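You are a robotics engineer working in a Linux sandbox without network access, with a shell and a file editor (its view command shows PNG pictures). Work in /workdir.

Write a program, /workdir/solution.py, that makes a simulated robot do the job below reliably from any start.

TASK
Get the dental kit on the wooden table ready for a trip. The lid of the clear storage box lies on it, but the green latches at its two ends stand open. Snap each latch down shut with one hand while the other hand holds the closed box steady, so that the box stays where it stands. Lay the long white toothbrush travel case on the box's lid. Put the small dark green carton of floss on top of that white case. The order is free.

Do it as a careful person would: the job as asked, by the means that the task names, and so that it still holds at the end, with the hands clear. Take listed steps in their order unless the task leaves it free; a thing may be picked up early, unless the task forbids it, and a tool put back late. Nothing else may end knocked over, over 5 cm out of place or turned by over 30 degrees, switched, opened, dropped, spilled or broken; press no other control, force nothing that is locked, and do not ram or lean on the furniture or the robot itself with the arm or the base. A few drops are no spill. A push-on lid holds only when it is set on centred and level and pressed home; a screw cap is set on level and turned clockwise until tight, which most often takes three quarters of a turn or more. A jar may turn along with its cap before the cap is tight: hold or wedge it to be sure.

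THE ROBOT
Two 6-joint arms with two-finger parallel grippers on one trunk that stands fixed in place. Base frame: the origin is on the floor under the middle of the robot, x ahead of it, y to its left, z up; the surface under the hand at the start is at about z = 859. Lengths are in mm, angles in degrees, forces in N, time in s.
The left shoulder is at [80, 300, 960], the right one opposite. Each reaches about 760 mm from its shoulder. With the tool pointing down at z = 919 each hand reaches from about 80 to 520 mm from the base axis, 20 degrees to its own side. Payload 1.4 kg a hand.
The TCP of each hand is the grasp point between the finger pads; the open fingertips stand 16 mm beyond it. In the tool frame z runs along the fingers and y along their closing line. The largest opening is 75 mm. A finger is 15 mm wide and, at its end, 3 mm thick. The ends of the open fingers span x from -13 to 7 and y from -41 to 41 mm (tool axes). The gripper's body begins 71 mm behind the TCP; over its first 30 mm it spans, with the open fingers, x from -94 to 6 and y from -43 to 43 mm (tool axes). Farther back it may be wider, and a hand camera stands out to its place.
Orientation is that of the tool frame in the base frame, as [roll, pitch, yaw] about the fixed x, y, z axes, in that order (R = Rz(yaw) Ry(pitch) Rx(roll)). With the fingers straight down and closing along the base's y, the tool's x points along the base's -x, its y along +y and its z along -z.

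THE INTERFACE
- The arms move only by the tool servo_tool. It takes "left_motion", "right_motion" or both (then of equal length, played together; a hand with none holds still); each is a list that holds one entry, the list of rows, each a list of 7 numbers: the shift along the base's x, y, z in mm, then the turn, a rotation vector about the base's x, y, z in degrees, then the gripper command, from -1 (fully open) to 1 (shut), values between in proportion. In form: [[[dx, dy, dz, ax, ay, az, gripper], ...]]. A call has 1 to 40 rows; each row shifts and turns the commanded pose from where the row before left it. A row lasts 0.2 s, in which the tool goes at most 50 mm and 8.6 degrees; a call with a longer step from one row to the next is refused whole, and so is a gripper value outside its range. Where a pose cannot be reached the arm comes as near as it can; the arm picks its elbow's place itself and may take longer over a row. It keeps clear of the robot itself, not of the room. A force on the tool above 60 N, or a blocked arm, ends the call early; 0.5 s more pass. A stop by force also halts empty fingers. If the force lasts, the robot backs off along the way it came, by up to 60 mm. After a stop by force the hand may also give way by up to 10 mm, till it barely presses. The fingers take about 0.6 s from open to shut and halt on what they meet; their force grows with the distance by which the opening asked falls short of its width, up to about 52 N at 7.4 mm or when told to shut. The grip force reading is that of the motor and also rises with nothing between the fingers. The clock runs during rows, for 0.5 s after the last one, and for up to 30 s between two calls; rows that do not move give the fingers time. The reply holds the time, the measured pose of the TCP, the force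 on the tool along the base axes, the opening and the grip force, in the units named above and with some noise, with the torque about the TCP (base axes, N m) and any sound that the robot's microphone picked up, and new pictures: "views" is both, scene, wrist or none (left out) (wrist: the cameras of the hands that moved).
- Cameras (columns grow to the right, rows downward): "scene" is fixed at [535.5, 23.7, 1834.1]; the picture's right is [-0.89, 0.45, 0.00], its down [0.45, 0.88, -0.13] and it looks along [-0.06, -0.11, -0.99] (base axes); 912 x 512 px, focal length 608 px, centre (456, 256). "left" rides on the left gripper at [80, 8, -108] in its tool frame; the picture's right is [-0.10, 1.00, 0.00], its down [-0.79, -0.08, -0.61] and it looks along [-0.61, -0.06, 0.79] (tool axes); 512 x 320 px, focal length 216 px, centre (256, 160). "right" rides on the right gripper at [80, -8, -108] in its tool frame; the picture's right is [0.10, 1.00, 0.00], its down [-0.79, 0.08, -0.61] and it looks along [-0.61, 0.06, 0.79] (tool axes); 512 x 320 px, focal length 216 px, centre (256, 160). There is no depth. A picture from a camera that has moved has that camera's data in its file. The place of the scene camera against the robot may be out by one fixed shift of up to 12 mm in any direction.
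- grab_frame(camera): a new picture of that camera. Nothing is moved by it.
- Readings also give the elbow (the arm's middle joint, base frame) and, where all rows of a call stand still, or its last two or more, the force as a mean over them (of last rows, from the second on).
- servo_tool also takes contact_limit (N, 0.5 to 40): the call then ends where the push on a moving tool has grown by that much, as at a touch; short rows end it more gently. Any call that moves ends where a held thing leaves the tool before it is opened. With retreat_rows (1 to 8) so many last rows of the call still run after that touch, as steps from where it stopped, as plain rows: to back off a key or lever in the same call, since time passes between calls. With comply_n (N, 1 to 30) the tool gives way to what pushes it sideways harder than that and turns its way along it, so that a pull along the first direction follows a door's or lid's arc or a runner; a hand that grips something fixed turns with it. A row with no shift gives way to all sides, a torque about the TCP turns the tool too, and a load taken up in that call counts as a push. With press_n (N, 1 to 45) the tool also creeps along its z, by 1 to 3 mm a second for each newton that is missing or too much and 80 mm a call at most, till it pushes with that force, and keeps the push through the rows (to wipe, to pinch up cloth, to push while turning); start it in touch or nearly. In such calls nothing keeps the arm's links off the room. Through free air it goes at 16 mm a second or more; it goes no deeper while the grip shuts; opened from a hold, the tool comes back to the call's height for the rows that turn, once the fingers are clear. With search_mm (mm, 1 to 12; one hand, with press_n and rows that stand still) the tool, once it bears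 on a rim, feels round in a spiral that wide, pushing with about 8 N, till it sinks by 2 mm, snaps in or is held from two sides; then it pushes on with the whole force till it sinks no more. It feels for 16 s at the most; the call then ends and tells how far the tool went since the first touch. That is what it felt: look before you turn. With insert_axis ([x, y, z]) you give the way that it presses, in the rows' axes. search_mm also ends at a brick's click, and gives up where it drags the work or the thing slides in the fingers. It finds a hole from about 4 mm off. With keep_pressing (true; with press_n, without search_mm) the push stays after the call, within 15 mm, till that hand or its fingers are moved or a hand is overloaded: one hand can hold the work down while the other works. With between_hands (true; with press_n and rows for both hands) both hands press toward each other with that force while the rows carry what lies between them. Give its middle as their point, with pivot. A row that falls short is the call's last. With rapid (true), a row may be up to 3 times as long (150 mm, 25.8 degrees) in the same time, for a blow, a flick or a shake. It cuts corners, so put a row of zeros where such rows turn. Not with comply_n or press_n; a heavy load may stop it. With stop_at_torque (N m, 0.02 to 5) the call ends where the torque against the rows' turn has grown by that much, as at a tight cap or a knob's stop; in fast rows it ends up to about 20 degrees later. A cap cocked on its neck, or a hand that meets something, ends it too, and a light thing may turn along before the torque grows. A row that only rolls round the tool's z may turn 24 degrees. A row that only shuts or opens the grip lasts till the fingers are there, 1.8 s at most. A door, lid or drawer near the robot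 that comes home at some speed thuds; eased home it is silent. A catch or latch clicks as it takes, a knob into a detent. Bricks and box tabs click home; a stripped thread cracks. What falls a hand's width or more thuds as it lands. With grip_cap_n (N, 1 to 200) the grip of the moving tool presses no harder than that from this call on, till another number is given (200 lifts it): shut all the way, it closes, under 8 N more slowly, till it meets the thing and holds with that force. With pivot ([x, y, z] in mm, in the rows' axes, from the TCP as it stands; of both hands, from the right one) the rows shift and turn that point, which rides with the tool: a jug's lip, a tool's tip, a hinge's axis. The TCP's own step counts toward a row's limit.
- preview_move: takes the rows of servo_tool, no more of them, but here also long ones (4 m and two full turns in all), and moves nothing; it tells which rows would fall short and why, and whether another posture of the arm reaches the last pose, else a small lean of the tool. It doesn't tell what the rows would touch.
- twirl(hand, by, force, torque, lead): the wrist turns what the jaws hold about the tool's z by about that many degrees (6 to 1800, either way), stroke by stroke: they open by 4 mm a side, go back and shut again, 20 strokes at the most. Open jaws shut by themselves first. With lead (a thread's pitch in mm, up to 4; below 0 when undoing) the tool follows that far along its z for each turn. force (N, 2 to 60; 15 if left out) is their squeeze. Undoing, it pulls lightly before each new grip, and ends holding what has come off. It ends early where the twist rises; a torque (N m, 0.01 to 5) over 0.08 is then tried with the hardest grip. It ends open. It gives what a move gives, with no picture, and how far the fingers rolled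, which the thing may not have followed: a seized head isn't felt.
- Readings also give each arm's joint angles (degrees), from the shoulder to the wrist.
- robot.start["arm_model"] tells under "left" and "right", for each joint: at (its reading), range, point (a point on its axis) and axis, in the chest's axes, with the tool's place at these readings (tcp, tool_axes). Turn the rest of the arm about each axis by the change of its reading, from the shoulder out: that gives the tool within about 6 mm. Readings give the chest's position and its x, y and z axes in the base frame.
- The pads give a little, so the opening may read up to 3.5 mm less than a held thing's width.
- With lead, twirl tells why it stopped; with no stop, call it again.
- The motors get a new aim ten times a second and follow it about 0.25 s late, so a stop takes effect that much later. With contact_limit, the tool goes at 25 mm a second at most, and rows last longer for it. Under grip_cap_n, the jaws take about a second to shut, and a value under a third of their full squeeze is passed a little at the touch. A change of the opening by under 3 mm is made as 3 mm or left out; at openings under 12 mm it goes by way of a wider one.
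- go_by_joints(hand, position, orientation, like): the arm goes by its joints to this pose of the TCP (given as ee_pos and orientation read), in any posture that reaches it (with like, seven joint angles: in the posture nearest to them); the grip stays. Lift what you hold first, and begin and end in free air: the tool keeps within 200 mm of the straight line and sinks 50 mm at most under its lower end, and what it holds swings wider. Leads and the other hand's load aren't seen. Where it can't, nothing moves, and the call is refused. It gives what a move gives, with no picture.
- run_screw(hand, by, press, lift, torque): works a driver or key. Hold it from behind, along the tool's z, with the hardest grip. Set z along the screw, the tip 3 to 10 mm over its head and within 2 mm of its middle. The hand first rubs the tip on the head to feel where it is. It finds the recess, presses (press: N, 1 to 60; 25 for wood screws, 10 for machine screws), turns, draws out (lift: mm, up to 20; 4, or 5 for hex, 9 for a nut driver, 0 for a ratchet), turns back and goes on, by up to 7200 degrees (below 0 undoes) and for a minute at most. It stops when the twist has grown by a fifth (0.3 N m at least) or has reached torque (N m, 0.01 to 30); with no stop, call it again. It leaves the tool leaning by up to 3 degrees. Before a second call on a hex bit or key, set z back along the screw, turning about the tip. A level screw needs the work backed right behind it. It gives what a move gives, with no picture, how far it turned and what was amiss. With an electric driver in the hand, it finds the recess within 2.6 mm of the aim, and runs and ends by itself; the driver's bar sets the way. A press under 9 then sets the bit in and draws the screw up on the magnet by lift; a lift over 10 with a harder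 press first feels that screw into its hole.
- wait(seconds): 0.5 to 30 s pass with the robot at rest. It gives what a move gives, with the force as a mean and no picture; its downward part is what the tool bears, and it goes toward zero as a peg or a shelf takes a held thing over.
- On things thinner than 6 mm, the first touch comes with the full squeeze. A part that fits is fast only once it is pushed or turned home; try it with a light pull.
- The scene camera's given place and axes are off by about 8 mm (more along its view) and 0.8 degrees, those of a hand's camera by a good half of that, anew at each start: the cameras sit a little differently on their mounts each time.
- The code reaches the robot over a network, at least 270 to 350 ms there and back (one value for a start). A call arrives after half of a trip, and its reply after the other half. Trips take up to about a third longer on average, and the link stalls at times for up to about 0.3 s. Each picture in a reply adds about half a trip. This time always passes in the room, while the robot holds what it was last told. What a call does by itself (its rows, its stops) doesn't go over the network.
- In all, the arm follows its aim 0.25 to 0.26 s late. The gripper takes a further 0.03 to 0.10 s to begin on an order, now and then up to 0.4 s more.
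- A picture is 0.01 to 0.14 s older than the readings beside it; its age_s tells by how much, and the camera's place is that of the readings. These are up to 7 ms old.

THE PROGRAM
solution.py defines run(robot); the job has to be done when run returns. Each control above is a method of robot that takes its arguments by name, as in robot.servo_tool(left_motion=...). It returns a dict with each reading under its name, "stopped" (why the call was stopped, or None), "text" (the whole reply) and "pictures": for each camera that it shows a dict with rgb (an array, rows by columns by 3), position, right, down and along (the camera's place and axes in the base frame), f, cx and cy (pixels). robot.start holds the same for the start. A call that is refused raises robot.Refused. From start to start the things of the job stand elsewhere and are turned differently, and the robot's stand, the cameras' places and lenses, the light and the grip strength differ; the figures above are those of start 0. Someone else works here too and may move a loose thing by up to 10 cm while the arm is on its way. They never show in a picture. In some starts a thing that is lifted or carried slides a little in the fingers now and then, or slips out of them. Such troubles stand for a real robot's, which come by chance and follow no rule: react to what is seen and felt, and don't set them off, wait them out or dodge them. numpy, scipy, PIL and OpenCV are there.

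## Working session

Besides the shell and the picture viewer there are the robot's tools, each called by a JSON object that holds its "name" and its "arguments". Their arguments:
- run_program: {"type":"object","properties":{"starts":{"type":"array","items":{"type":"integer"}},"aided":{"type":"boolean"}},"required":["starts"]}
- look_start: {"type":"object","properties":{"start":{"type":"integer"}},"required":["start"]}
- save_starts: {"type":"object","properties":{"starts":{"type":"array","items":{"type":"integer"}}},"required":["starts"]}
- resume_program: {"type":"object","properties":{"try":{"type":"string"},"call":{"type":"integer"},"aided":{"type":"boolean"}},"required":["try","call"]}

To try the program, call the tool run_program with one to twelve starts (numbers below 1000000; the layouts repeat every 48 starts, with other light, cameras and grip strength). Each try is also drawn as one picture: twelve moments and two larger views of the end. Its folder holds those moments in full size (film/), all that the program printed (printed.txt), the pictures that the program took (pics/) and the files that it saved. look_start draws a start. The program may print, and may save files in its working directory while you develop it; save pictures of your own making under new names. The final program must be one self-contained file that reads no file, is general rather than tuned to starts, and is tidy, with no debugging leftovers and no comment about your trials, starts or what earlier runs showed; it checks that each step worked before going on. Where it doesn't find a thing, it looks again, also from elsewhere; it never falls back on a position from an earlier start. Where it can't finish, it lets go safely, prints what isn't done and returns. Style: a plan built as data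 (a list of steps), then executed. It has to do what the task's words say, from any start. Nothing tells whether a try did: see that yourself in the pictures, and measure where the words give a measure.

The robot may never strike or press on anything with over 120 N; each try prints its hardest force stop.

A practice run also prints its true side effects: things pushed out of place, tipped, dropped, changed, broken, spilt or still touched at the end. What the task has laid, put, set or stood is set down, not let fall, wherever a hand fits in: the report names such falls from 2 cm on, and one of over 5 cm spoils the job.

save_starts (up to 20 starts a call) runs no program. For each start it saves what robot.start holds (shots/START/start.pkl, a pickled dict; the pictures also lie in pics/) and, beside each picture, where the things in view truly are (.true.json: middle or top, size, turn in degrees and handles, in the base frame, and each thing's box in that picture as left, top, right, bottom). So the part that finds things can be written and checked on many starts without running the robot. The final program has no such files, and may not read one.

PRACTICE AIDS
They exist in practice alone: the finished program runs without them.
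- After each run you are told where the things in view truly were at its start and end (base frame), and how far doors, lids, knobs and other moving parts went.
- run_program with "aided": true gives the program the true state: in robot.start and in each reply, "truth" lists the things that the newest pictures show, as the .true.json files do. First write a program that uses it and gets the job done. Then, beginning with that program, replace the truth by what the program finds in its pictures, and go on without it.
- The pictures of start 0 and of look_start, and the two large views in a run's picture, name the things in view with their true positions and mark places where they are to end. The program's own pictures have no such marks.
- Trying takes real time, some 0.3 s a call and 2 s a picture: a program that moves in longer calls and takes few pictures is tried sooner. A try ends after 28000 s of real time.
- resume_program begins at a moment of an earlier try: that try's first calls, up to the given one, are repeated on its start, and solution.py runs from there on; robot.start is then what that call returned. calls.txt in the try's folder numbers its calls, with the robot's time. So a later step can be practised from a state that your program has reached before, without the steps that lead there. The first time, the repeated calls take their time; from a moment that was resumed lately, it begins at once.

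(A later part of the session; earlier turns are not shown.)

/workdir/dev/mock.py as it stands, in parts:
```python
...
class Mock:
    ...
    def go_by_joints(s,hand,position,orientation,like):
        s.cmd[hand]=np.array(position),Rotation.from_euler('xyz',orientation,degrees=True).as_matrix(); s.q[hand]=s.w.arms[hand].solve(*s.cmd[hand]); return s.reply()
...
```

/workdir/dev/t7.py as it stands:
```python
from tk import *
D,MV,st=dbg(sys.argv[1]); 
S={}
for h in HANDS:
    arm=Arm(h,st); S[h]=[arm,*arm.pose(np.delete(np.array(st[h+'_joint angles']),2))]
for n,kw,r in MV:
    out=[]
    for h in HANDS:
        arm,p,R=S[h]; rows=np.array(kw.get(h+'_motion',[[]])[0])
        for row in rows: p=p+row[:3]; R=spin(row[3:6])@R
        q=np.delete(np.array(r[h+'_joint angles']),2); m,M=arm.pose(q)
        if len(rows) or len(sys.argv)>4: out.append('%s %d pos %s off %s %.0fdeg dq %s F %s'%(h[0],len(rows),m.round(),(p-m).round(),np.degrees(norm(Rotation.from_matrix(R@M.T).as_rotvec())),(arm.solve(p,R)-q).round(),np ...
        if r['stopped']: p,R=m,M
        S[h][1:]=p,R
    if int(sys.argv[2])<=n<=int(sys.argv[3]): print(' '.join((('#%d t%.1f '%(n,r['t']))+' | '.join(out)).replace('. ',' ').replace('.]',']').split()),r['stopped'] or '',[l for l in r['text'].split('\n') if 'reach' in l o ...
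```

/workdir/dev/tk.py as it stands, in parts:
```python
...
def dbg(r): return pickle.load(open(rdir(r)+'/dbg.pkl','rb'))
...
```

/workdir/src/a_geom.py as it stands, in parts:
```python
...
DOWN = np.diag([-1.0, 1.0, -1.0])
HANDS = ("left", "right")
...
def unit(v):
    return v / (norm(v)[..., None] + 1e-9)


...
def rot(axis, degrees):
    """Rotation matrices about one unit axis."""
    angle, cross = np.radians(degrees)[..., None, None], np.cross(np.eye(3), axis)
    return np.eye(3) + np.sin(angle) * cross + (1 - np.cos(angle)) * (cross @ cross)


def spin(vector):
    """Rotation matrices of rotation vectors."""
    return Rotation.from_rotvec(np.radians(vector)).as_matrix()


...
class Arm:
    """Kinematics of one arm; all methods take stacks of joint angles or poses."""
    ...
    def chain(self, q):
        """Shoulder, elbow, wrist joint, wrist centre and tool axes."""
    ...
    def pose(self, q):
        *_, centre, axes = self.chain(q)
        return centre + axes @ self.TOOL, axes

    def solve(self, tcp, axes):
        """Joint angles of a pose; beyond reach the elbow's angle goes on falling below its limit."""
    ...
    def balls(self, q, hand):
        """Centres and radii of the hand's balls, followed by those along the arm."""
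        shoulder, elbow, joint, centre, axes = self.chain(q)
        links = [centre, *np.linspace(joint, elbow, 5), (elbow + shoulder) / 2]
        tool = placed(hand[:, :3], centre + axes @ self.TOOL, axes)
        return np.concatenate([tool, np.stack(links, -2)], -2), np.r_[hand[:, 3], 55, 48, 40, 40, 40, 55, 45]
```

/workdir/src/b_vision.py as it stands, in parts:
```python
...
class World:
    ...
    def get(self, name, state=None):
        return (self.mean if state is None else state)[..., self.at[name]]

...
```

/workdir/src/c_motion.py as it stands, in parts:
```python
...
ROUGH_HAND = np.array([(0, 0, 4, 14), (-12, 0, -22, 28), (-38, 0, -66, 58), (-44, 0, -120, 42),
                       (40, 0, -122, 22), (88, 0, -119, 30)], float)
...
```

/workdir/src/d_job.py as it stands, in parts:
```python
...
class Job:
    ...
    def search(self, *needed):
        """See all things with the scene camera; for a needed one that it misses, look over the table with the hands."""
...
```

View /workdir/dev/z.png

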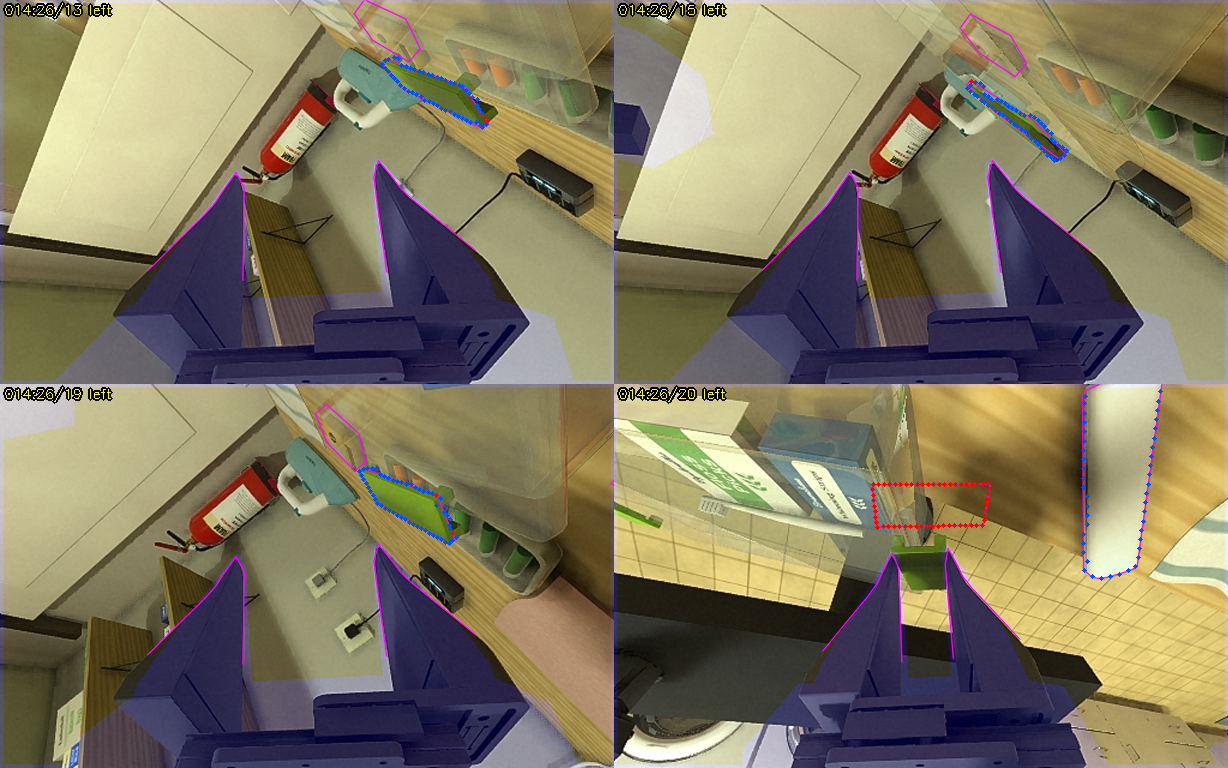

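```bash
cd /workdir/dev && tr -s ' ' < ../runs/014_start13/log.txt | cut -c1-110 | sed -n '/shut_latch/,$p' | grep "shut_latch\|go \|'box'\]\]\|TROUBLE\|click" | head -36;  python3 t7.py 014:13 27 32 | sed 's/dq [^]]*\]//g;s/ | r.*\] //' | cut -c1-150; python3 t7.py 014:11 27 29 | sed 's/dq [^]]*\]//g' | cut -c1-150;  python3 t7.py 014:13 178 180 | sed 's/dq [^]]*\]//g' | cut -c1-150;python3 show.py 3 .85 after 014:13/12,14,16 014:11/12,14,15
```

```text
shut_latch ('latch A',) #15 cpu 5
 12 observe #19 left [['box']] [ 0. -0.5 -0.4] fi 100/83/0 bo 93/91/0 bo 95/91/0 
 go right #22 err [ 0.7 -2.7 0.2] F [6.4 2.3 2.9]
 go left #25 err [0.1 1.5 4.1] F [-7. 3. -1.]
 14 observe #26 left [['box']] [ 0.3 0.4 -0.4] fi 99/84/0 bo 84/75/0 bo 82/76/0 
 go left #27 err [-1.5 0.8 -6.2] F [ 7.9 -1.9 -0.3]
 #32 None ['heard: click']
TROUBLE the latch has not clicked #33
shut_latch ('latch A',) #38 cpu 10
 16 observe #43 left [['box']] [-0.1 -0.3 1.3] fi 98/84/0 bo 93/93/2 bo 91/92/2 
 go right #46 err [0.3 1.8 1.3] F [11.7 2.4 5.2]
 go left #49 err [ 1.2 1.1 -6.3] F [ 7.4 -1.9 0.5]
 18 observe #50 left [['box']] [-0.3 -0. -0.6] fi 97/84/0 bo!46/74/0 bo!46/74/0 
TROUBLE the box is not seen where it was #50
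shut_latch ('latch A',) #55 cpu 15
 21 observe #60 left [['box']] [ 0.2 0. -0.1] fi 98/85/0 bo 91/95/0 bo 91/93/0 
 go right #63 err [0.2 0.8 2. ] F [ 0.5 -0.7 2.6]
 go left #66 err [ 1.1 1.5 -1.6] F [-1.5 0.7 1.1]
 23 observe #67 left [['box']] [ 0.1 0.4 -0. ] fi 96/85/0 bo 82/84/0 bo 86/83/0 
 go left #68 err [ -0.2 0.7 -10. ] F [ 8.3 -2.1 -0.6]
 #73 None ['heard: click']
TROUBLE the latch has not clicked #74
shut_latch ('latch B',) #79 cpu 21
 25 observe #84 left [['box']] [-0.6 -1.8 -1.4] bo 100/94/1 bo 100/94/0 
 go right #87 err [ 0.3 -0.8 1.6] F [7.5 0.2 1.6]
 go left #90 err [-0.9 -0.1 -0.7] F [ 2.4 -4.1 1.5]
 27 observe #91 left [['box']] [-0.8 -0.7 -0.7] bo 100/94/1 bo 100/95/1 
 go left #92 err [-4.8 -1. -0.2] F [-2. 0.4 1.5]
 #93 None ['heard: click']
 go right #102 err [-0.5 0.6 -0.9] F [-4.2 -0.3 -3.2]
 go right #108 err [-0.1 0.4 0.1] F [0.5 0.5 0.8]
 go right #110 err [-0.6 0.8 -0.9] F [-7.7 -0.4 -1.9]
 34 observe #114 scene [['box']] bo 100/88/2 bo 100/88/2 lo 75/71/0 fl 98/88/0 te 62/49/0 
 go right #119 err [ 1. -1. -1.] F [-6.9 -3.1 -2.9]
 go right #121 err [0.4 0.3 4. ] F [6.5 3.9 3.1]
 go left #131 err [-1.8 -0.2 1.1] F [ 1.8 -1.9 -1. ]
#27 t69.8 l 18 pos [608 -13 948] off [-0 -3 8] 1deg  F [ 8 -2 -0]  
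#28 t74.7 l 20 pos [606 -14 945] off [ 3 -2 11] 2deg  F [2 1 0] 
#29 t80.3 l 24 pos [605 -16 944] off [ 3 -0 12] 2deg  F [-9 2 -1] 
#30 t86.4 l 26 pos [605 -13 942] off [ 3 -3 14] 2deg  F [-2 -1 -1] 
#31 t92.5 l 26 pos [606 -15 946] off [ 2 -1 10] 2deg  F [-5 0 -2] 
#32 t95.7 l 12 pos [ 609 7 1037] off [-3 2 15] 1deg  F [ 1 -1 -2]  ['heard: click']
#27 t71.4 r 15 pos [375 -13 921] off [ 2 -1 -5] 0deg  F [-1 0 2]  
#28 t75.8 l 18 pos [529 5 942] off [ -5 15 -83] 13deg  F [-4 -0 13] | r 18 pos [377 -14 917] off [-0 -0 -2] 0deg  F [-5 -7 -2]  ['heard: click']
#29 t78.4 r 9 pos [ 373 -12 1018] off [ 1 1 -0] 1deg  F [-3 -3 -2]  
#178 t488.5 l 19 pos [625 16 941] off [-6 -2 -5] 2deg  F [10 -2 -0]  
#179 t492.6 l 16 pos [622 16 937] off [-3 -2 -1] 1deg  F [-9 1 0] | r 16 pos [426 -29 963] off [-32 -9 -55] 13deg  F [ 1 1 13]  ['heard: click']
#180 t495.0 l 8 pos [ 614 32 1006] off [-1 1 10] 1deg  F [ 9 -1 -0]  
```

View /workdir/dev/z.png

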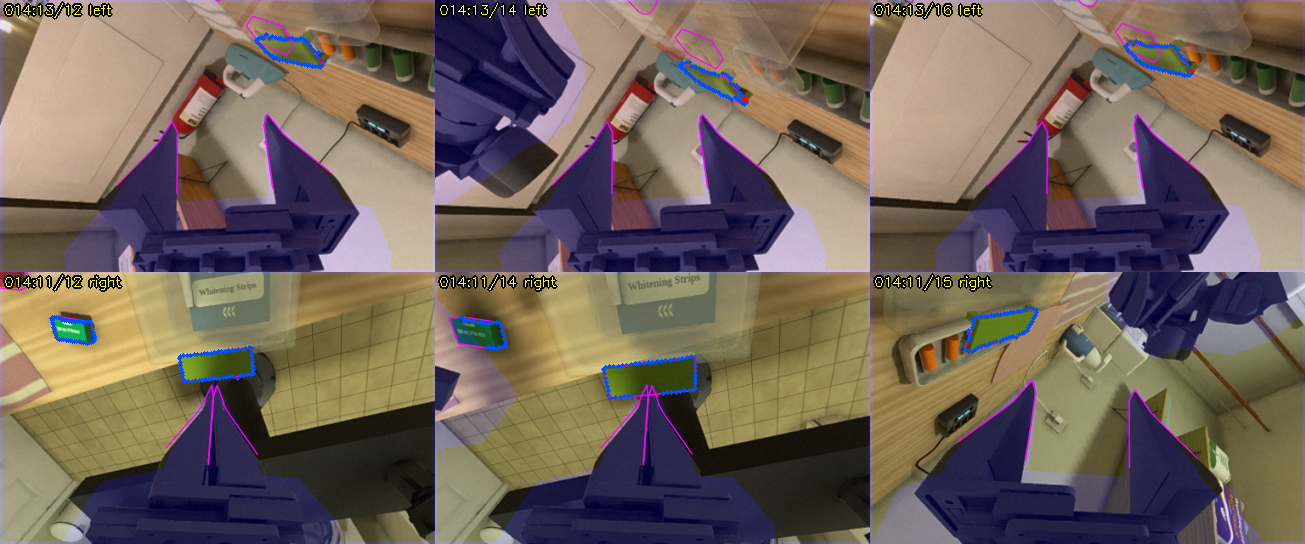

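```bash
cd /workdir/dev && cat > t10.py <<'E'
from tk import *
np.set_printoptions(precision=2)
R=[]
for ri,run in enumerate(sys.argv[1:]):
  D,MV,st=dbg(run)
  for hi,h in enumerate(HANDS):
    arm=Arm(h,st); J=lambda r:np.delete(np.array(r[h+'_joint angles']),2); q=J(st); p,A=arm.pose(q)
    for n,kw,r in MV:
        if 'position' in kw and kw['hand']==h: p,A=np.array(kw['position']),Rotation.from_euler('xyz',kw['orientation'],degrees=True).as_matrix()
        rows=np.array(kw.get(h+'_motion',[[]])[0]); cs=[arm.solve(p,A)]
        for row in rows: p=p+row[:3]; A=spin(row[3:6])@A; cs.append(arm.solve(p,A))
        cs=np.array(cs); q1=J(r)
        if len(rows)>2 and len(kw)==1 and not r['stopped'] and 'reach' not in r['text'] and abs(cs[-1]-q1).max()<2.5 and not(run.endswith('26') and n>30):
            sh,el,jo,ce,ax=arm.chain(q1); m=ce+ax@[20,0,60]; u=unit((jo-arm.base)*[1,1,0]); rad=lambda x:(x-sh)@u/1000
            for j in range(6):
                c=cs[:,j]; d=np.diff(c); k=np.nonzero(abs(d)>1e-3)[0]
                if not len(k): continue
                s=np.sign(d[k[-1]]); k0=k[-1]
                while k0>0 and d[k0-1]*s>=-1e-3: k0-=1
                run_=abs(c[-1]-c[k0])
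                if run_>3 or (k0==0 and (q1[j]-q[j])*s>.15): R.append((ri*2+hi,j,s,c[-1]-q1[j],rad(el),rad(jo),rad(m),abs(d[k[-1]])))
        q=q1
R=np.array(R); pickle.dump(R,open('/tmp/R.pkl','wb'))
for j in range(6):
  for s in(1,-1):
    r=R[(R[:,1]==j)&(R[:,2]==s)]; g=[0*r[:,4],r[:,4]*.4+r[:,5]*.3+r[:,6]*.3,(r[:,5]+r[:,6])/2-r[:,4],abs(r[:,6]-r[:,5]),0*r[:,4],0*r[:,4]][j]
    A=np.c_[np.ones(len(r)),g,np.minimum(r[:,7],2)]; c=np.linalg.lstsq(A,r[:,3],rcond=None)[0]; e=r[:,3]-A@c
    per=np.array([e[r[:,0]==k].mean() for k in np.unique(r[:,0])])
    print('j',j+1,s,len(r),'mean %.2f sd %.2f'%(r[:,3].mean(),r[:,3].std()),'fit',c,'g',np.percentile(g,[5,95]),'res %.2f per-arm sd %.2f'%(e.std(),per.std()))
E
python3 t10.py 008:0 014:9 014:13 014:11 014:26
```

```text
j 1 1 95 mean 0.11 sd 0.17 fit [ 0.16  0.   -0.03] g [0. 0.] res 0.16 per-arm sd 0.09
j 1 -1 118 mean -0.20 sd 0.21 fit [-0.18  0.   -0.02] g [0. 0.] res 0.21 per-arm sd 0.09
j 2 1 100 mean 0.65 sd 0.49 fit [0.1  1.11 0.15] g [0.2 0.4] res 0.48 per-arm sd 0.20
j 2 -1 153 mean -0.56 sd 0.38 fit [ 0.03 -1.85 -0.12] g [0.08 0.4 ] res 0.33 per-arm sd 0.16
j 3 1 133 mean 0.32 sd 0.52 fit [-1.05  4.87  0.04] g [0.26 0.29] res 0.52 per-arm sd 0.21
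j 3 -1 118 mean -0.57 sd 0.80 fit [ 2.06 -8.93 -0.21] g [0.24 0.28] res 0.79 per-arm sd 0.33
j 4 1 108 mean 0.40 sd 0.47 fit [ 0.5  -0.03 -0.07] g [0.   0.07] res 0.47 per-arm sd 0.18
j 4 -1 146 mean -0.26 sd 0.50 fit [-0.27  0.18 -0.  ] g [0.02 0.08] res 0.50 per-arm sd 0.15
j 5 1 115 mean 0.30 sd 0.26 fit [0.29 0.   0.01] g [0. 0.] res 0.26 per-arm sd 0.10
j 5 -1 108 mean -0.35 sd 0.18 fit [-0.27  0.   -0.09] g [0. 0.] res 0.17 per-arm sd 0.07
j 6 1 110 mean 0.22 sd 0.21 fit [0.14 0.   0.07] g [0. 0.] res 0.20 per-arm sd 0.07
j 6 -1 102 mean -0.29 sd 0.25 fit [-0.21  0.   -0.07] g [0. 0.] res 0.24 per-arm sd 0.11
```

```bash
cd /workdir/dev && cat > t11.py <<'E'
from tk import *
import re
LB='tip fin body top arm cam wrist j4 f1 f2 f3 elbow upper'.split()
for run in sys.argv[1:]:
    D,MV,st=dbg(run); arms={h:Arm(h,st) for h in HANDS}; J=lambda r,h:np.delete(np.array(r[h+'_joint angles']),2); S={h:arms[h].pose(J(st,h)) for h in HANDS}; out=[]
    for n,kw,r in MV:
        if 'position' in kw: S[kw['hand']]=np.array(kw['position']),Rotation.from_euler('xyz',kw['orientation'],degrees=True).as_matrix(); continue
        G=[]
        for k in range(max(len(kw.get(h+'_motion',[[]])[0]) for h in HANDS)):
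            for h in HANDS:
                if h+'_motion' in kw: row=np.array(kw[h+'_motion'][0][k]); S[h]=S[h][0]+row[:3],spin(row[3:6])@S[h][1]
            (a,ra),(b,rb)=[arms[h].balls(arms[h].solve(*S[h]),ROUGH_HAND) for h in HANDS]; d=cdist(a,b)-ra[:,None]-rb; i,j=np.unravel_index(d.argmin(),d.shape); G.append((round(d.min()),LB[i],LB[j]))
        if 'other arm' in r['text']: k=int(re.search(r'row (\d+)',r['text']).group(1)); print(run,n,'MEET',G[max(k-3,0):k])
        elif min(G)[0]<50 and len(G)>1: out.append('#%d %d %s-%s'%(n,*min(G)))
    print(run,'ok:',*out,sep=', ')
E
python3 t11.py 014:9 014:11 014:13 | cut -c1-600
```

```text
014:9 20 MEET [(70, 'cam', 'body'), (60, 'cam', 'body'), (52, 'cam', 'body')]
014:9 32 MEET [(74, 'cam', 'body'), (63, 'cam', 'body'), (54, 'cam', 'body')]
014:9 44 MEET [(78, 'cam', 'body'), (67, 'cam', 'body'), (58, 'cam', 'body')]
014:9 142 MEET [(75, 'cam', 'body'), (64, 'cam', 'body'), (55, 'cam', 'body')]
014:9 154 MEET [(62, 'cam', 'body'), (51, 'cam', 'body'), (43, 'cam', 'body')]
014:9 166 MEET [(52, 'cam', 'body'), (44, 'cam', 'body'), (38, 'cam', 'body')]
014:9, ok:, #156 44 cam-body, #157 49 cam-body, #167 41 cam-body, #169 47 cam-body
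014:11, ok:, #44 28 wrist-tip
014:13, ok:, #28 -13 tip-body, #29 -14 tip-body, #30 -12 tip-body, #31 -12 tip-body, #70 29 tip-body, #71 22 tip-body, #72 15 tip-body, #93 25 body-cam, #179 46 cam-body
```

```bash
cd /workdir && cat src/a_geom.py > solution.py && cat >> solution.py <<'E'

def run(robot):
    import re,pickle
    arms={h:Arm(h,robot.start) for h in HANDS}; rng=np.random.default_rng(1); out=[]
    def go(h,q):
        p,R=arms[h].pose(np.array(q,float))
        robot.go_by_joints(hand=h,position=p.tolist(),orientation=Rotation.from_matrix(R).as_euler('xyz',degrees=True).tolist(),like=np.insert(q,2,0).tolist())
    def rnd(h,c,s):
        while 1:
            q=arms[h].solve(c+rng.uniform(-s,s,3),spin([*rng.uniform(-50,50,2),0])@rot(Z,rng.uniform(-180,180))@DOWN)
            if (q>arms[h].low+5).all() and (q<arms[h].high-5).all(): return q
    ql=np.array([0,0,80,70,90,0.]); go('left',ql); go('right',ql)
    for k in range(8):
        qr=rnd('right',np.array([450,0,1090]),20); go('right',qr)
        for i in range(40):
            qt=rnd('left',arms['right'].pose(qr)[0]+[0,0,20],90); qs=np.vstack([ql,ql+(qt-ql)*np.linspace(.3,1,40)[:,None]]); p,R=arms['left'].pose(qs)
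            rows=np.c_[np.diff(p,axis=0),np.degrees(Rotation.from_matrix(R[1:]@R[:-1].swapaxes(1,2)).as_rotvec()),-np.ones(40)]
            out.append((qr,qs,robot.preview_move(left_motion=[rows.tolist()])['text']))
    pickle.dump(out,open('probe.pkl','wb'))
E
```

```text
(no output)
```

{"name": "run_program", "arguments": {"starts": [26], "aided": true}}

```text
start 26: the program ran to its end; ended at 119 s after 330 calls; force stops 0; side effects: none; picture: runs/015_start26/film.png
truly, at the start (base frame, mm): clear storage box middle [546.0, 24.0, 892.0], turned 97.0 degrees; clear box front latch middle [687.0, 36.0, 939.0], turned to 90.0 degrees (shut 0.0, open 90.0); clear box back latch middle [406.0, 2.0, 939.0], turned to 90.0 degrees (shut 0.0, open 90.0); toothbrush travel case middle [459.0, -179.0, 873.0], turned 129.0 degrees; clear box lid middle [546.0, 24.0, 933.0], turned 97.0 degrees; mint floss pack middle [627.0, 249.0, 867.0], turned -115.0 degrees; throat lozenges pack middle [631.0, 168.0, 879.0], turned 176.0 degrees; floss picks box middle [506.0, 19.0, 876.0], turned 97.0 degrees; whitening strips box middle [613.0, 47.0, 876.0], turned 97.0 degrees; toothbrush middle [537.0, -7.0, 900.0], turned 97.0 degrees; guest towel middle [627.0, -493.0, 858.0], its own corners [[383.0, -318.0, 858.0], [355.0, -608.0, 860.0], [855.0, -659.0, 858.0], [882.0, -369.0, 859.0]], 100% lying open; cotton scarf middle [704.0, 553.0, 858.0], its own corners [[469.0, 825.0, 858.0], [439.0, 330.0, 859.0], [937.0, 286.0, 858.0], [967.0, 781.0, 858.0]], 100% lying open; rechargeable battery middle [796.0, 102.0, 868.0], turned -98.0 degrees
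truly, at the end (base frame, mm): clear storage box middle [546.0, 24.0, 892.0], turned 97.0 degrees; clear box front latch middle [687.0, 36.0, 939.0], turned to 90.0 degrees (shut 0.0, open 90.0); clear box back latch middle [406.0, 2.0, 939.0], turned to 90.0 degrees (shut 0.0, open 90.0); toothbrush travel case middle [459.0, -179.0, 873.0], turned 129.0 degrees; clear box lid middle [546.0, 24.0, 933.0], turned 97.0 degrees; mint floss pack middle [627.0, 249.0, 867.0], turned -115.0 degrees; toothbrush middle [537.0, -7.0, 900.0], turned 97.0 degrees; floss picks box middle [506.0, 19.0, 876.0], turned 97.0 degrees; whitening strips box middle [613.0, 47.0, 876.0], turned 97.0 degrees; throat lozenges pack middle [631.0, 168.0, 879.0], turned 176.0 degrees; rechargeable battery middle [785.0, -52.0, 868.0], turned -90.0 degrees; rechargeable battery middle [787.0, -21.0, 868.0], turned -94.0 degrees; rechargeable battery middle [789.0, 10.0, 868.0], turned -98.0 degrees; rechargeable battery middle [792.0, 41.0, 868.0], turned -90.0 degrees; battery dish middle [790.0, 25.0, 866.0], turned -94.0 degrees; rechargeable battery middle [794.0, 72.0, 868.0], turned -94.0 degrees
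truly, parts that move: clear box front latch turns from 0 (shut) to 90 (open) degrees: 90 at the start, 90 to 90 on the way, 90 at the end; clear box back latch turns from 0 (shut) to 90 (open) degrees: 90 at the start, 90 to 90 on the way, 90 at the end
```

```bash
cd /workdir && cat src/a_geom.py && cat dev/mk.sh && ls dev runs
```

```text
"""Get the dental kit ready: shut both latches, lay the case on the lid, put the floss on the case.

One Kalman filter holds the places and sizes of the things together with the errors of the cameras
and the joints; it is fed by the outlines seen in the pictures. Hand poses are chosen by a search
over reach and clearance. Forces are made by commanding the soft joints beyond where they stand.
Units: mm, degrees, N.
"""
from contextlib import suppress
from dataclasses import dataclass, field
from itertools import product, takewhile

import cv2
import numpy as np
from scipy.spatial.distance import cdist
from scipy.spatial.transform import Rotation

PLAN = [
    dict(step="survey", goal="find the things"),
    dict(step="shut_latch", goal="snap the first latch shut", args=("latch A",)),
    dict(step="shut_latch", goal="snap the second latch shut", args=("latch B",)),
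    dict(step="put", goal="lay the toothbrush case on the lid", args=("case", "box")),
    dict(step="put", goal="put the floss on the case", args=("floss", "case")),
    dict(step="withdraw", goal="take the hands clear and check the result"),
]
ATTEMPTS, PASSES = 3, 2                               # of a step in a row, and through the plan

X, Y, Z = np.eye(3)
DOWN = np.diag([-1.0, 1.0, -1.0])
HANDS = ("left", "right")
OTHER = dict(left="right", right="left")

# First guesses (width, length, height), which the pictures then correct.
SIZES = dict(box=(160, 262, 81), lozenges=(24, 49.5, 41.5), floss=(29, 44, 19.3),
             case=(50.5, 194, 33), tester=(62, 89, 22))
TABLE_HEIGHT = 859
RAISED = dict(case=("box",), floss=("box", "case"))   # what a thing may lie on, besides the table
LEEWAY = dict(box=(38, 30, 200), case=(0, 55, 200))   # for what is set on a thing: across, along, turn
GRIP_FORCE = dict(case=16, floss=9)
PUSHES = (22, 30, 38, 44)                             # on a latch, one after the other till it clicks
PUSH_DEPTHS = (23, 26, 19, 23)                        # below its hinge, from attempt to attempt
LATCH_END = {"latch A": 1, "latch B": -1}
HINGE_INSET = (3.4, 4.0)                              # from the lid's end and from its top
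LATCH_PLATE = ((-38.7, -2.5, 5), (38.7, 26.5, 8.5))   # of an open latch, from its hinge's middle

# Sections of a finger in the tool frame: z, back x, front x, thickness.
FINGER = np.array([(16, -4.8, 5.9, 2), (8, -9.9, 5.6, 3.8), (0, -16.3, 5.3, 5.6), (-8, -22.1, 5, 7),
                   (-17, -28.4, 4.8, 10.2), (-26, -34.9, 4.7, 14.2), (-36, -43, 4.6, 18.5),
                   (-46, -60, 4.5, 22.8), (-58, -90, 5, 24)])
PARKED = np.array([-27, -15, 106, 72, 90, 0.0])       # joint angles of an arm that is out of the way
LOOKOUTS = [(500, 220), (520, -220), (650, 150), (680, -150), (420, 60), (420, -60), (520, 380), (520, -400)]
STIFFNESS = np.array([80, 80, 80, 10, 10, 10])        # of the joints, N m per radian
WIDEST_LEAD = (265, 54)                               # of a command before its hand, or the arm counts as blocked


class Trouble(Exception):
    """A step has not worked."""


# ---------------------------------------------------------------- geometry

def norm(v):
    return np.linalg.norm(v, axis=-1)


def unit(v):
    return v / (norm(v)[..., None] + 1e-9)


def over(value, limit=0):
    return np.maximum(value - limit, 0)


def ramp(value, zero, one):
    return np.clip((value - zero) / (one - zero), 0, 1)


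def rot(axis, degrees):
    """Rotation matrices about one unit axis."""
    angle, cross = np.radians(degrees)[..., None, None], np.cross(np.eye(3), axis)
    return np.eye(3) + np.sin(angle) * cross + (1 - np.cos(angle)) * (cross @ cross)


def spin(vector):
    """Rotation matrices of rotation vectors."""
    return Rotation.from_rotvec(np.radians(vector)).as_matrix()


def heading(v):
    return np.degrees(np.arctan2(v[..., 1], v[..., 0]))


def apply(axes, v):
    return (axes @ v[..., None])[..., 0]


def placed(points, origin, axes):
    """Points given in a frame, in that frame's parent."""
    return origin[..., None, :] + points @ np.swapaxes(axes, -1, -2)


def corners(low, high):
    return np.array([[x, y, z] for x in (low[0], high[0]) for y in (low[1], high[1])
                     for z in (low[2], high[2])], float)


def rounded_bar():
    """The toothbrush case at unit size: a rounded section and chamfered ends."""
    angle = np.radians(np.arange(7.5, 360, 15))
    x, z = (np.sign(v) * abs(v) ** (2 / 3.5) for v in (np.cos(angle), np.sin(angle)))
    return np.concatenate([np.c_[x * width, np.full(len(x), end * length), 0.5 + z * height] for end in (1, -1)
                           for width, length, height in ((0.5, 0.487, 0.5), (0.45, 0.5, 0.42))])


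BRICK = corners((-0.5, -0.5, 0), (0.5, 0.5, 1))
BAR = rounded_bar()


def block_distance(points, block):
    """Signed distance of points from a block, given as (middle of its foot, axes, size)."""
    origin, axes, size = block
    beyond = abs((points - origin) @ axes - Z * size / 2) - size / 2
    return norm(over(beyond)) + np.minimum(beyond.max(-1), 0)


def fingertip(finger):
    """In the tool frame: the tip of the shut fingers (0) or of one of the open ones (1, -1)."""
    return np.array([0.5, 38.5 * finger, 14])


def hand_balls(opening):
    """Groups of balls (x, y, z, radius) in the tool frame: two fingers, body, camera."""
    z, back, front, thick = FINGER.T
    radius = thick / 2
    fingers = [np.concatenate([np.c_[x, side * (opening / 2 + radius), z - 1, radius]
                               for x in (back + radius, front - radius)]) for side in (1, -1)]
    reach = max(opening / 2 + 12, 30)
    body = [(x, y, -76, 20) for x in (-8, -44, -80) for y in (-reach, 0, reach)] + [(-44, 0, -125, 38)]
    camera = [(15, 0, -122, 18), (50, 0, -122, 18), (88, 0, -119, 29)]
    return fingers + [np.array(body, float), np.array(camera, float)]


def minimise(cost, centre, spread, count=1500, rounds=8):
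    """Random search that breeds the best rows of parameters; returns the best row and its cost."""
    rng = np.random.default_rng(0)
    centre, spread = np.array(centre, float), np.array(spread, float)
    rows = np.vstack([centre, centre + spread * rng.uniform(-1, 1, (count, len(centre)))])
    costs = cost(rows)
    for k in range(rounds):
        best = np.argsort(costs)[:max(2, count // 60 >> k)]
        new = rows[rng.choice(best, count // 4)]
        new = new + rng.normal(size=new.shape) * spread * 0.2 * 0.68 ** k
        new = np.clip(new, centre - spread, centre + spread)
        rows, costs = np.vstack([rows[best], new]), np.r_[costs[best], cost(new)]
    return rows[costs.argmin()], costs.min()


class Arm:
    """Kinematics of one arm; all methods take stacks of joint angles or poses."""
    SHOULDER, UPPER, FOREARM, DROP = 20, 264, np.array([245, 0, 60.0]), 74
    TOOL = np.array([44, 0, 166.3])

    def __init__(self, hand, start):
        model = start["arm_model"][hand]
        points = np.array(model["point"]) + start["chest position"]
        self.side = 1 if hand == "right" else -1
        self.base = np.r_[points[0, :2], points[1, 2]]
        self.low, self.high = np.delete(model["range"], 2, 0).T
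        self.straight = np.degrees(np.arctan2(self.FOREARM[2], self.FOREARM[0]))
        self.low[2] = self.straight + 8

    def chain(self, q):
        """Shoulder, elbow, wrist joint, wrist centre and tool axes."""
        swing = rot(Z, self.side * q[..., 0])
        upper, fore, wrist = (swing @ rot(Y, q[..., 1:2 + k].sum(-1) - 90 * k) for k in range(3))
        shoulder = self.base + swing @ X * self.SHOULDER
        elbow = shoulder + upper @ Z * self.UPPER
        joint = elbow + fore @ self.FOREARM
        axes = wrist @ rot(X, self.side * (90 - q[..., 4])) @ rot(Z, -self.side * q[..., 5]) @ DOWN
        return shoulder, elbow, joint, joint - wrist @ Z * self.DROP, axes

    def pose(self, q):
        *_, centre, axes = self.chain(q)
        return centre + axes @ self.TOOL, axes

    def solve(self, tcp, axes):
        """Joint angles of a pose; beyond reach the elbow's angle goes on falling below its limit."""
        centre = tcp - axes @ self.TOOL - self.base
        swing = heading(centre)
        wrist = rot(Z, -swing) @ axes @ DOWN
        pitch = np.arctan2(wrist[..., 0, 2], wrist[..., 2, 2])
        lean, roll = np.arcsin(np.clip(wrist[..., 1, 2], -1, 1)), np.arctan2(wrist[..., 1, 0], wrist[..., 1, 1])
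        out = norm(centre[..., :2]) + self.DROP * np.sin(pitch) - self.SHOULDER
        up = centre[..., 2] + self.DROP * np.cos(pitch)
        upper, fore = self.UPPER, norm(self.FOREARM)
        cosine = (out ** 2 + up ** 2 - upper ** 2 - fore ** 2) / (2 * upper * fore)
        bend = np.arccos(np.clip(cosine, -1, 1)) - 2 * over(cosine, 1)
        lift = np.arctan2(out, up) - np.arctan2(fore * np.sin(bend), upper + fore * np.cos(bend))
        lift, bend, pitch, lean, roll = np.degrees(np.broadcast_arrays(lift, bend, pitch, lean, roll))
        bend = bend + self.straight
        return np.stack([self.side * swing, lift, bend, pitch - lift - bend + 180,
                         90 + self.side * lean, -self.side * roll], -1)

    def pushing(self, q, tip, force):
        """The command under which a fingertip that is held at q pushes with this force."""
        tcp, axes = self.pose(q[..., None, :] + np.vstack([np.zeros(6), 0.01 * np.eye(6)]))
        tip = tcp + axes @ tip
        torque = (tip[..., 1:, :] - tip[..., :1, :]) @ force / np.radians(0.01) / 1000
        return q + np.degrees(torque / STIFFNESS)

    def wind_up(self, q, tip, force):
        """The share of the widest allowed lead that this push takes."""
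        (tcp, axes), (aim, aim_axes) = self.pose(q), self.pose(self.pushing(q, tip, force))
        turn = np.degrees(np.arccos(np.clip(((axes * aim_axes).sum((-1, -2)) - 1) / 2, -1, 1)))
        return np.maximum(norm(aim - tcp) / WIDEST_LEAD[0], turn / WIDEST_LEAD[1])

    def balls(self, q, hand):
        """Centres and radii of the hand's balls, followed by those along the arm."""
        shoulder, elbow, joint, centre, axes = self.chain(q)
        links = [centre, *np.linspace(joint, elbow, 5), (elbow + shoulder) / 2]
        tool = placed(hand[:, :3], centre + axes @ self.TOOL, axes)
        return np.concatenate([tool, np.stack(links, -2)], -2), np.r_[hand[:, 3], 55, 48, 40, 40, 40, 55, 45]
cd /workdir; cat src/[a-d]_*.py > solution.py; [ "$1" = final ] || cat dev/hook.py >> solution.py; python3 -m py_compile solution.py
dev:
a1.py
a2.py
a3.py
a4.py
col.py
col2.py
e1.py
e2.py
e3.py
e4.py
ed.py
fits.pkl
fits2.pkl
geo.py
hook.py
lib0.py
m0.png
m1.png
m2.png
m3.png
m4.png
mk.sh
mock.py
mont.py
rep.py
show.py
summ.py
summ2.py
t1.py
t10.py
t11.py
t2.py
t3.py
t4.py
t5.py
t6.py
t7.py
t8.py
t9.py
tips.py
tk.py
vis0.py
z.png

runs:
003_start0
004_start0
004_start14
004_start4
005_start0
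006_start0
007_start0
008_start0
009_start1
009_start13
009_start26
009_start9
010_start1
011_start1
012_start9
013_start11
013_start13
013_start26
013_start3
013_start6
013_start9
014_start11
014_start13
014_start26
014_start9
015_start26
```

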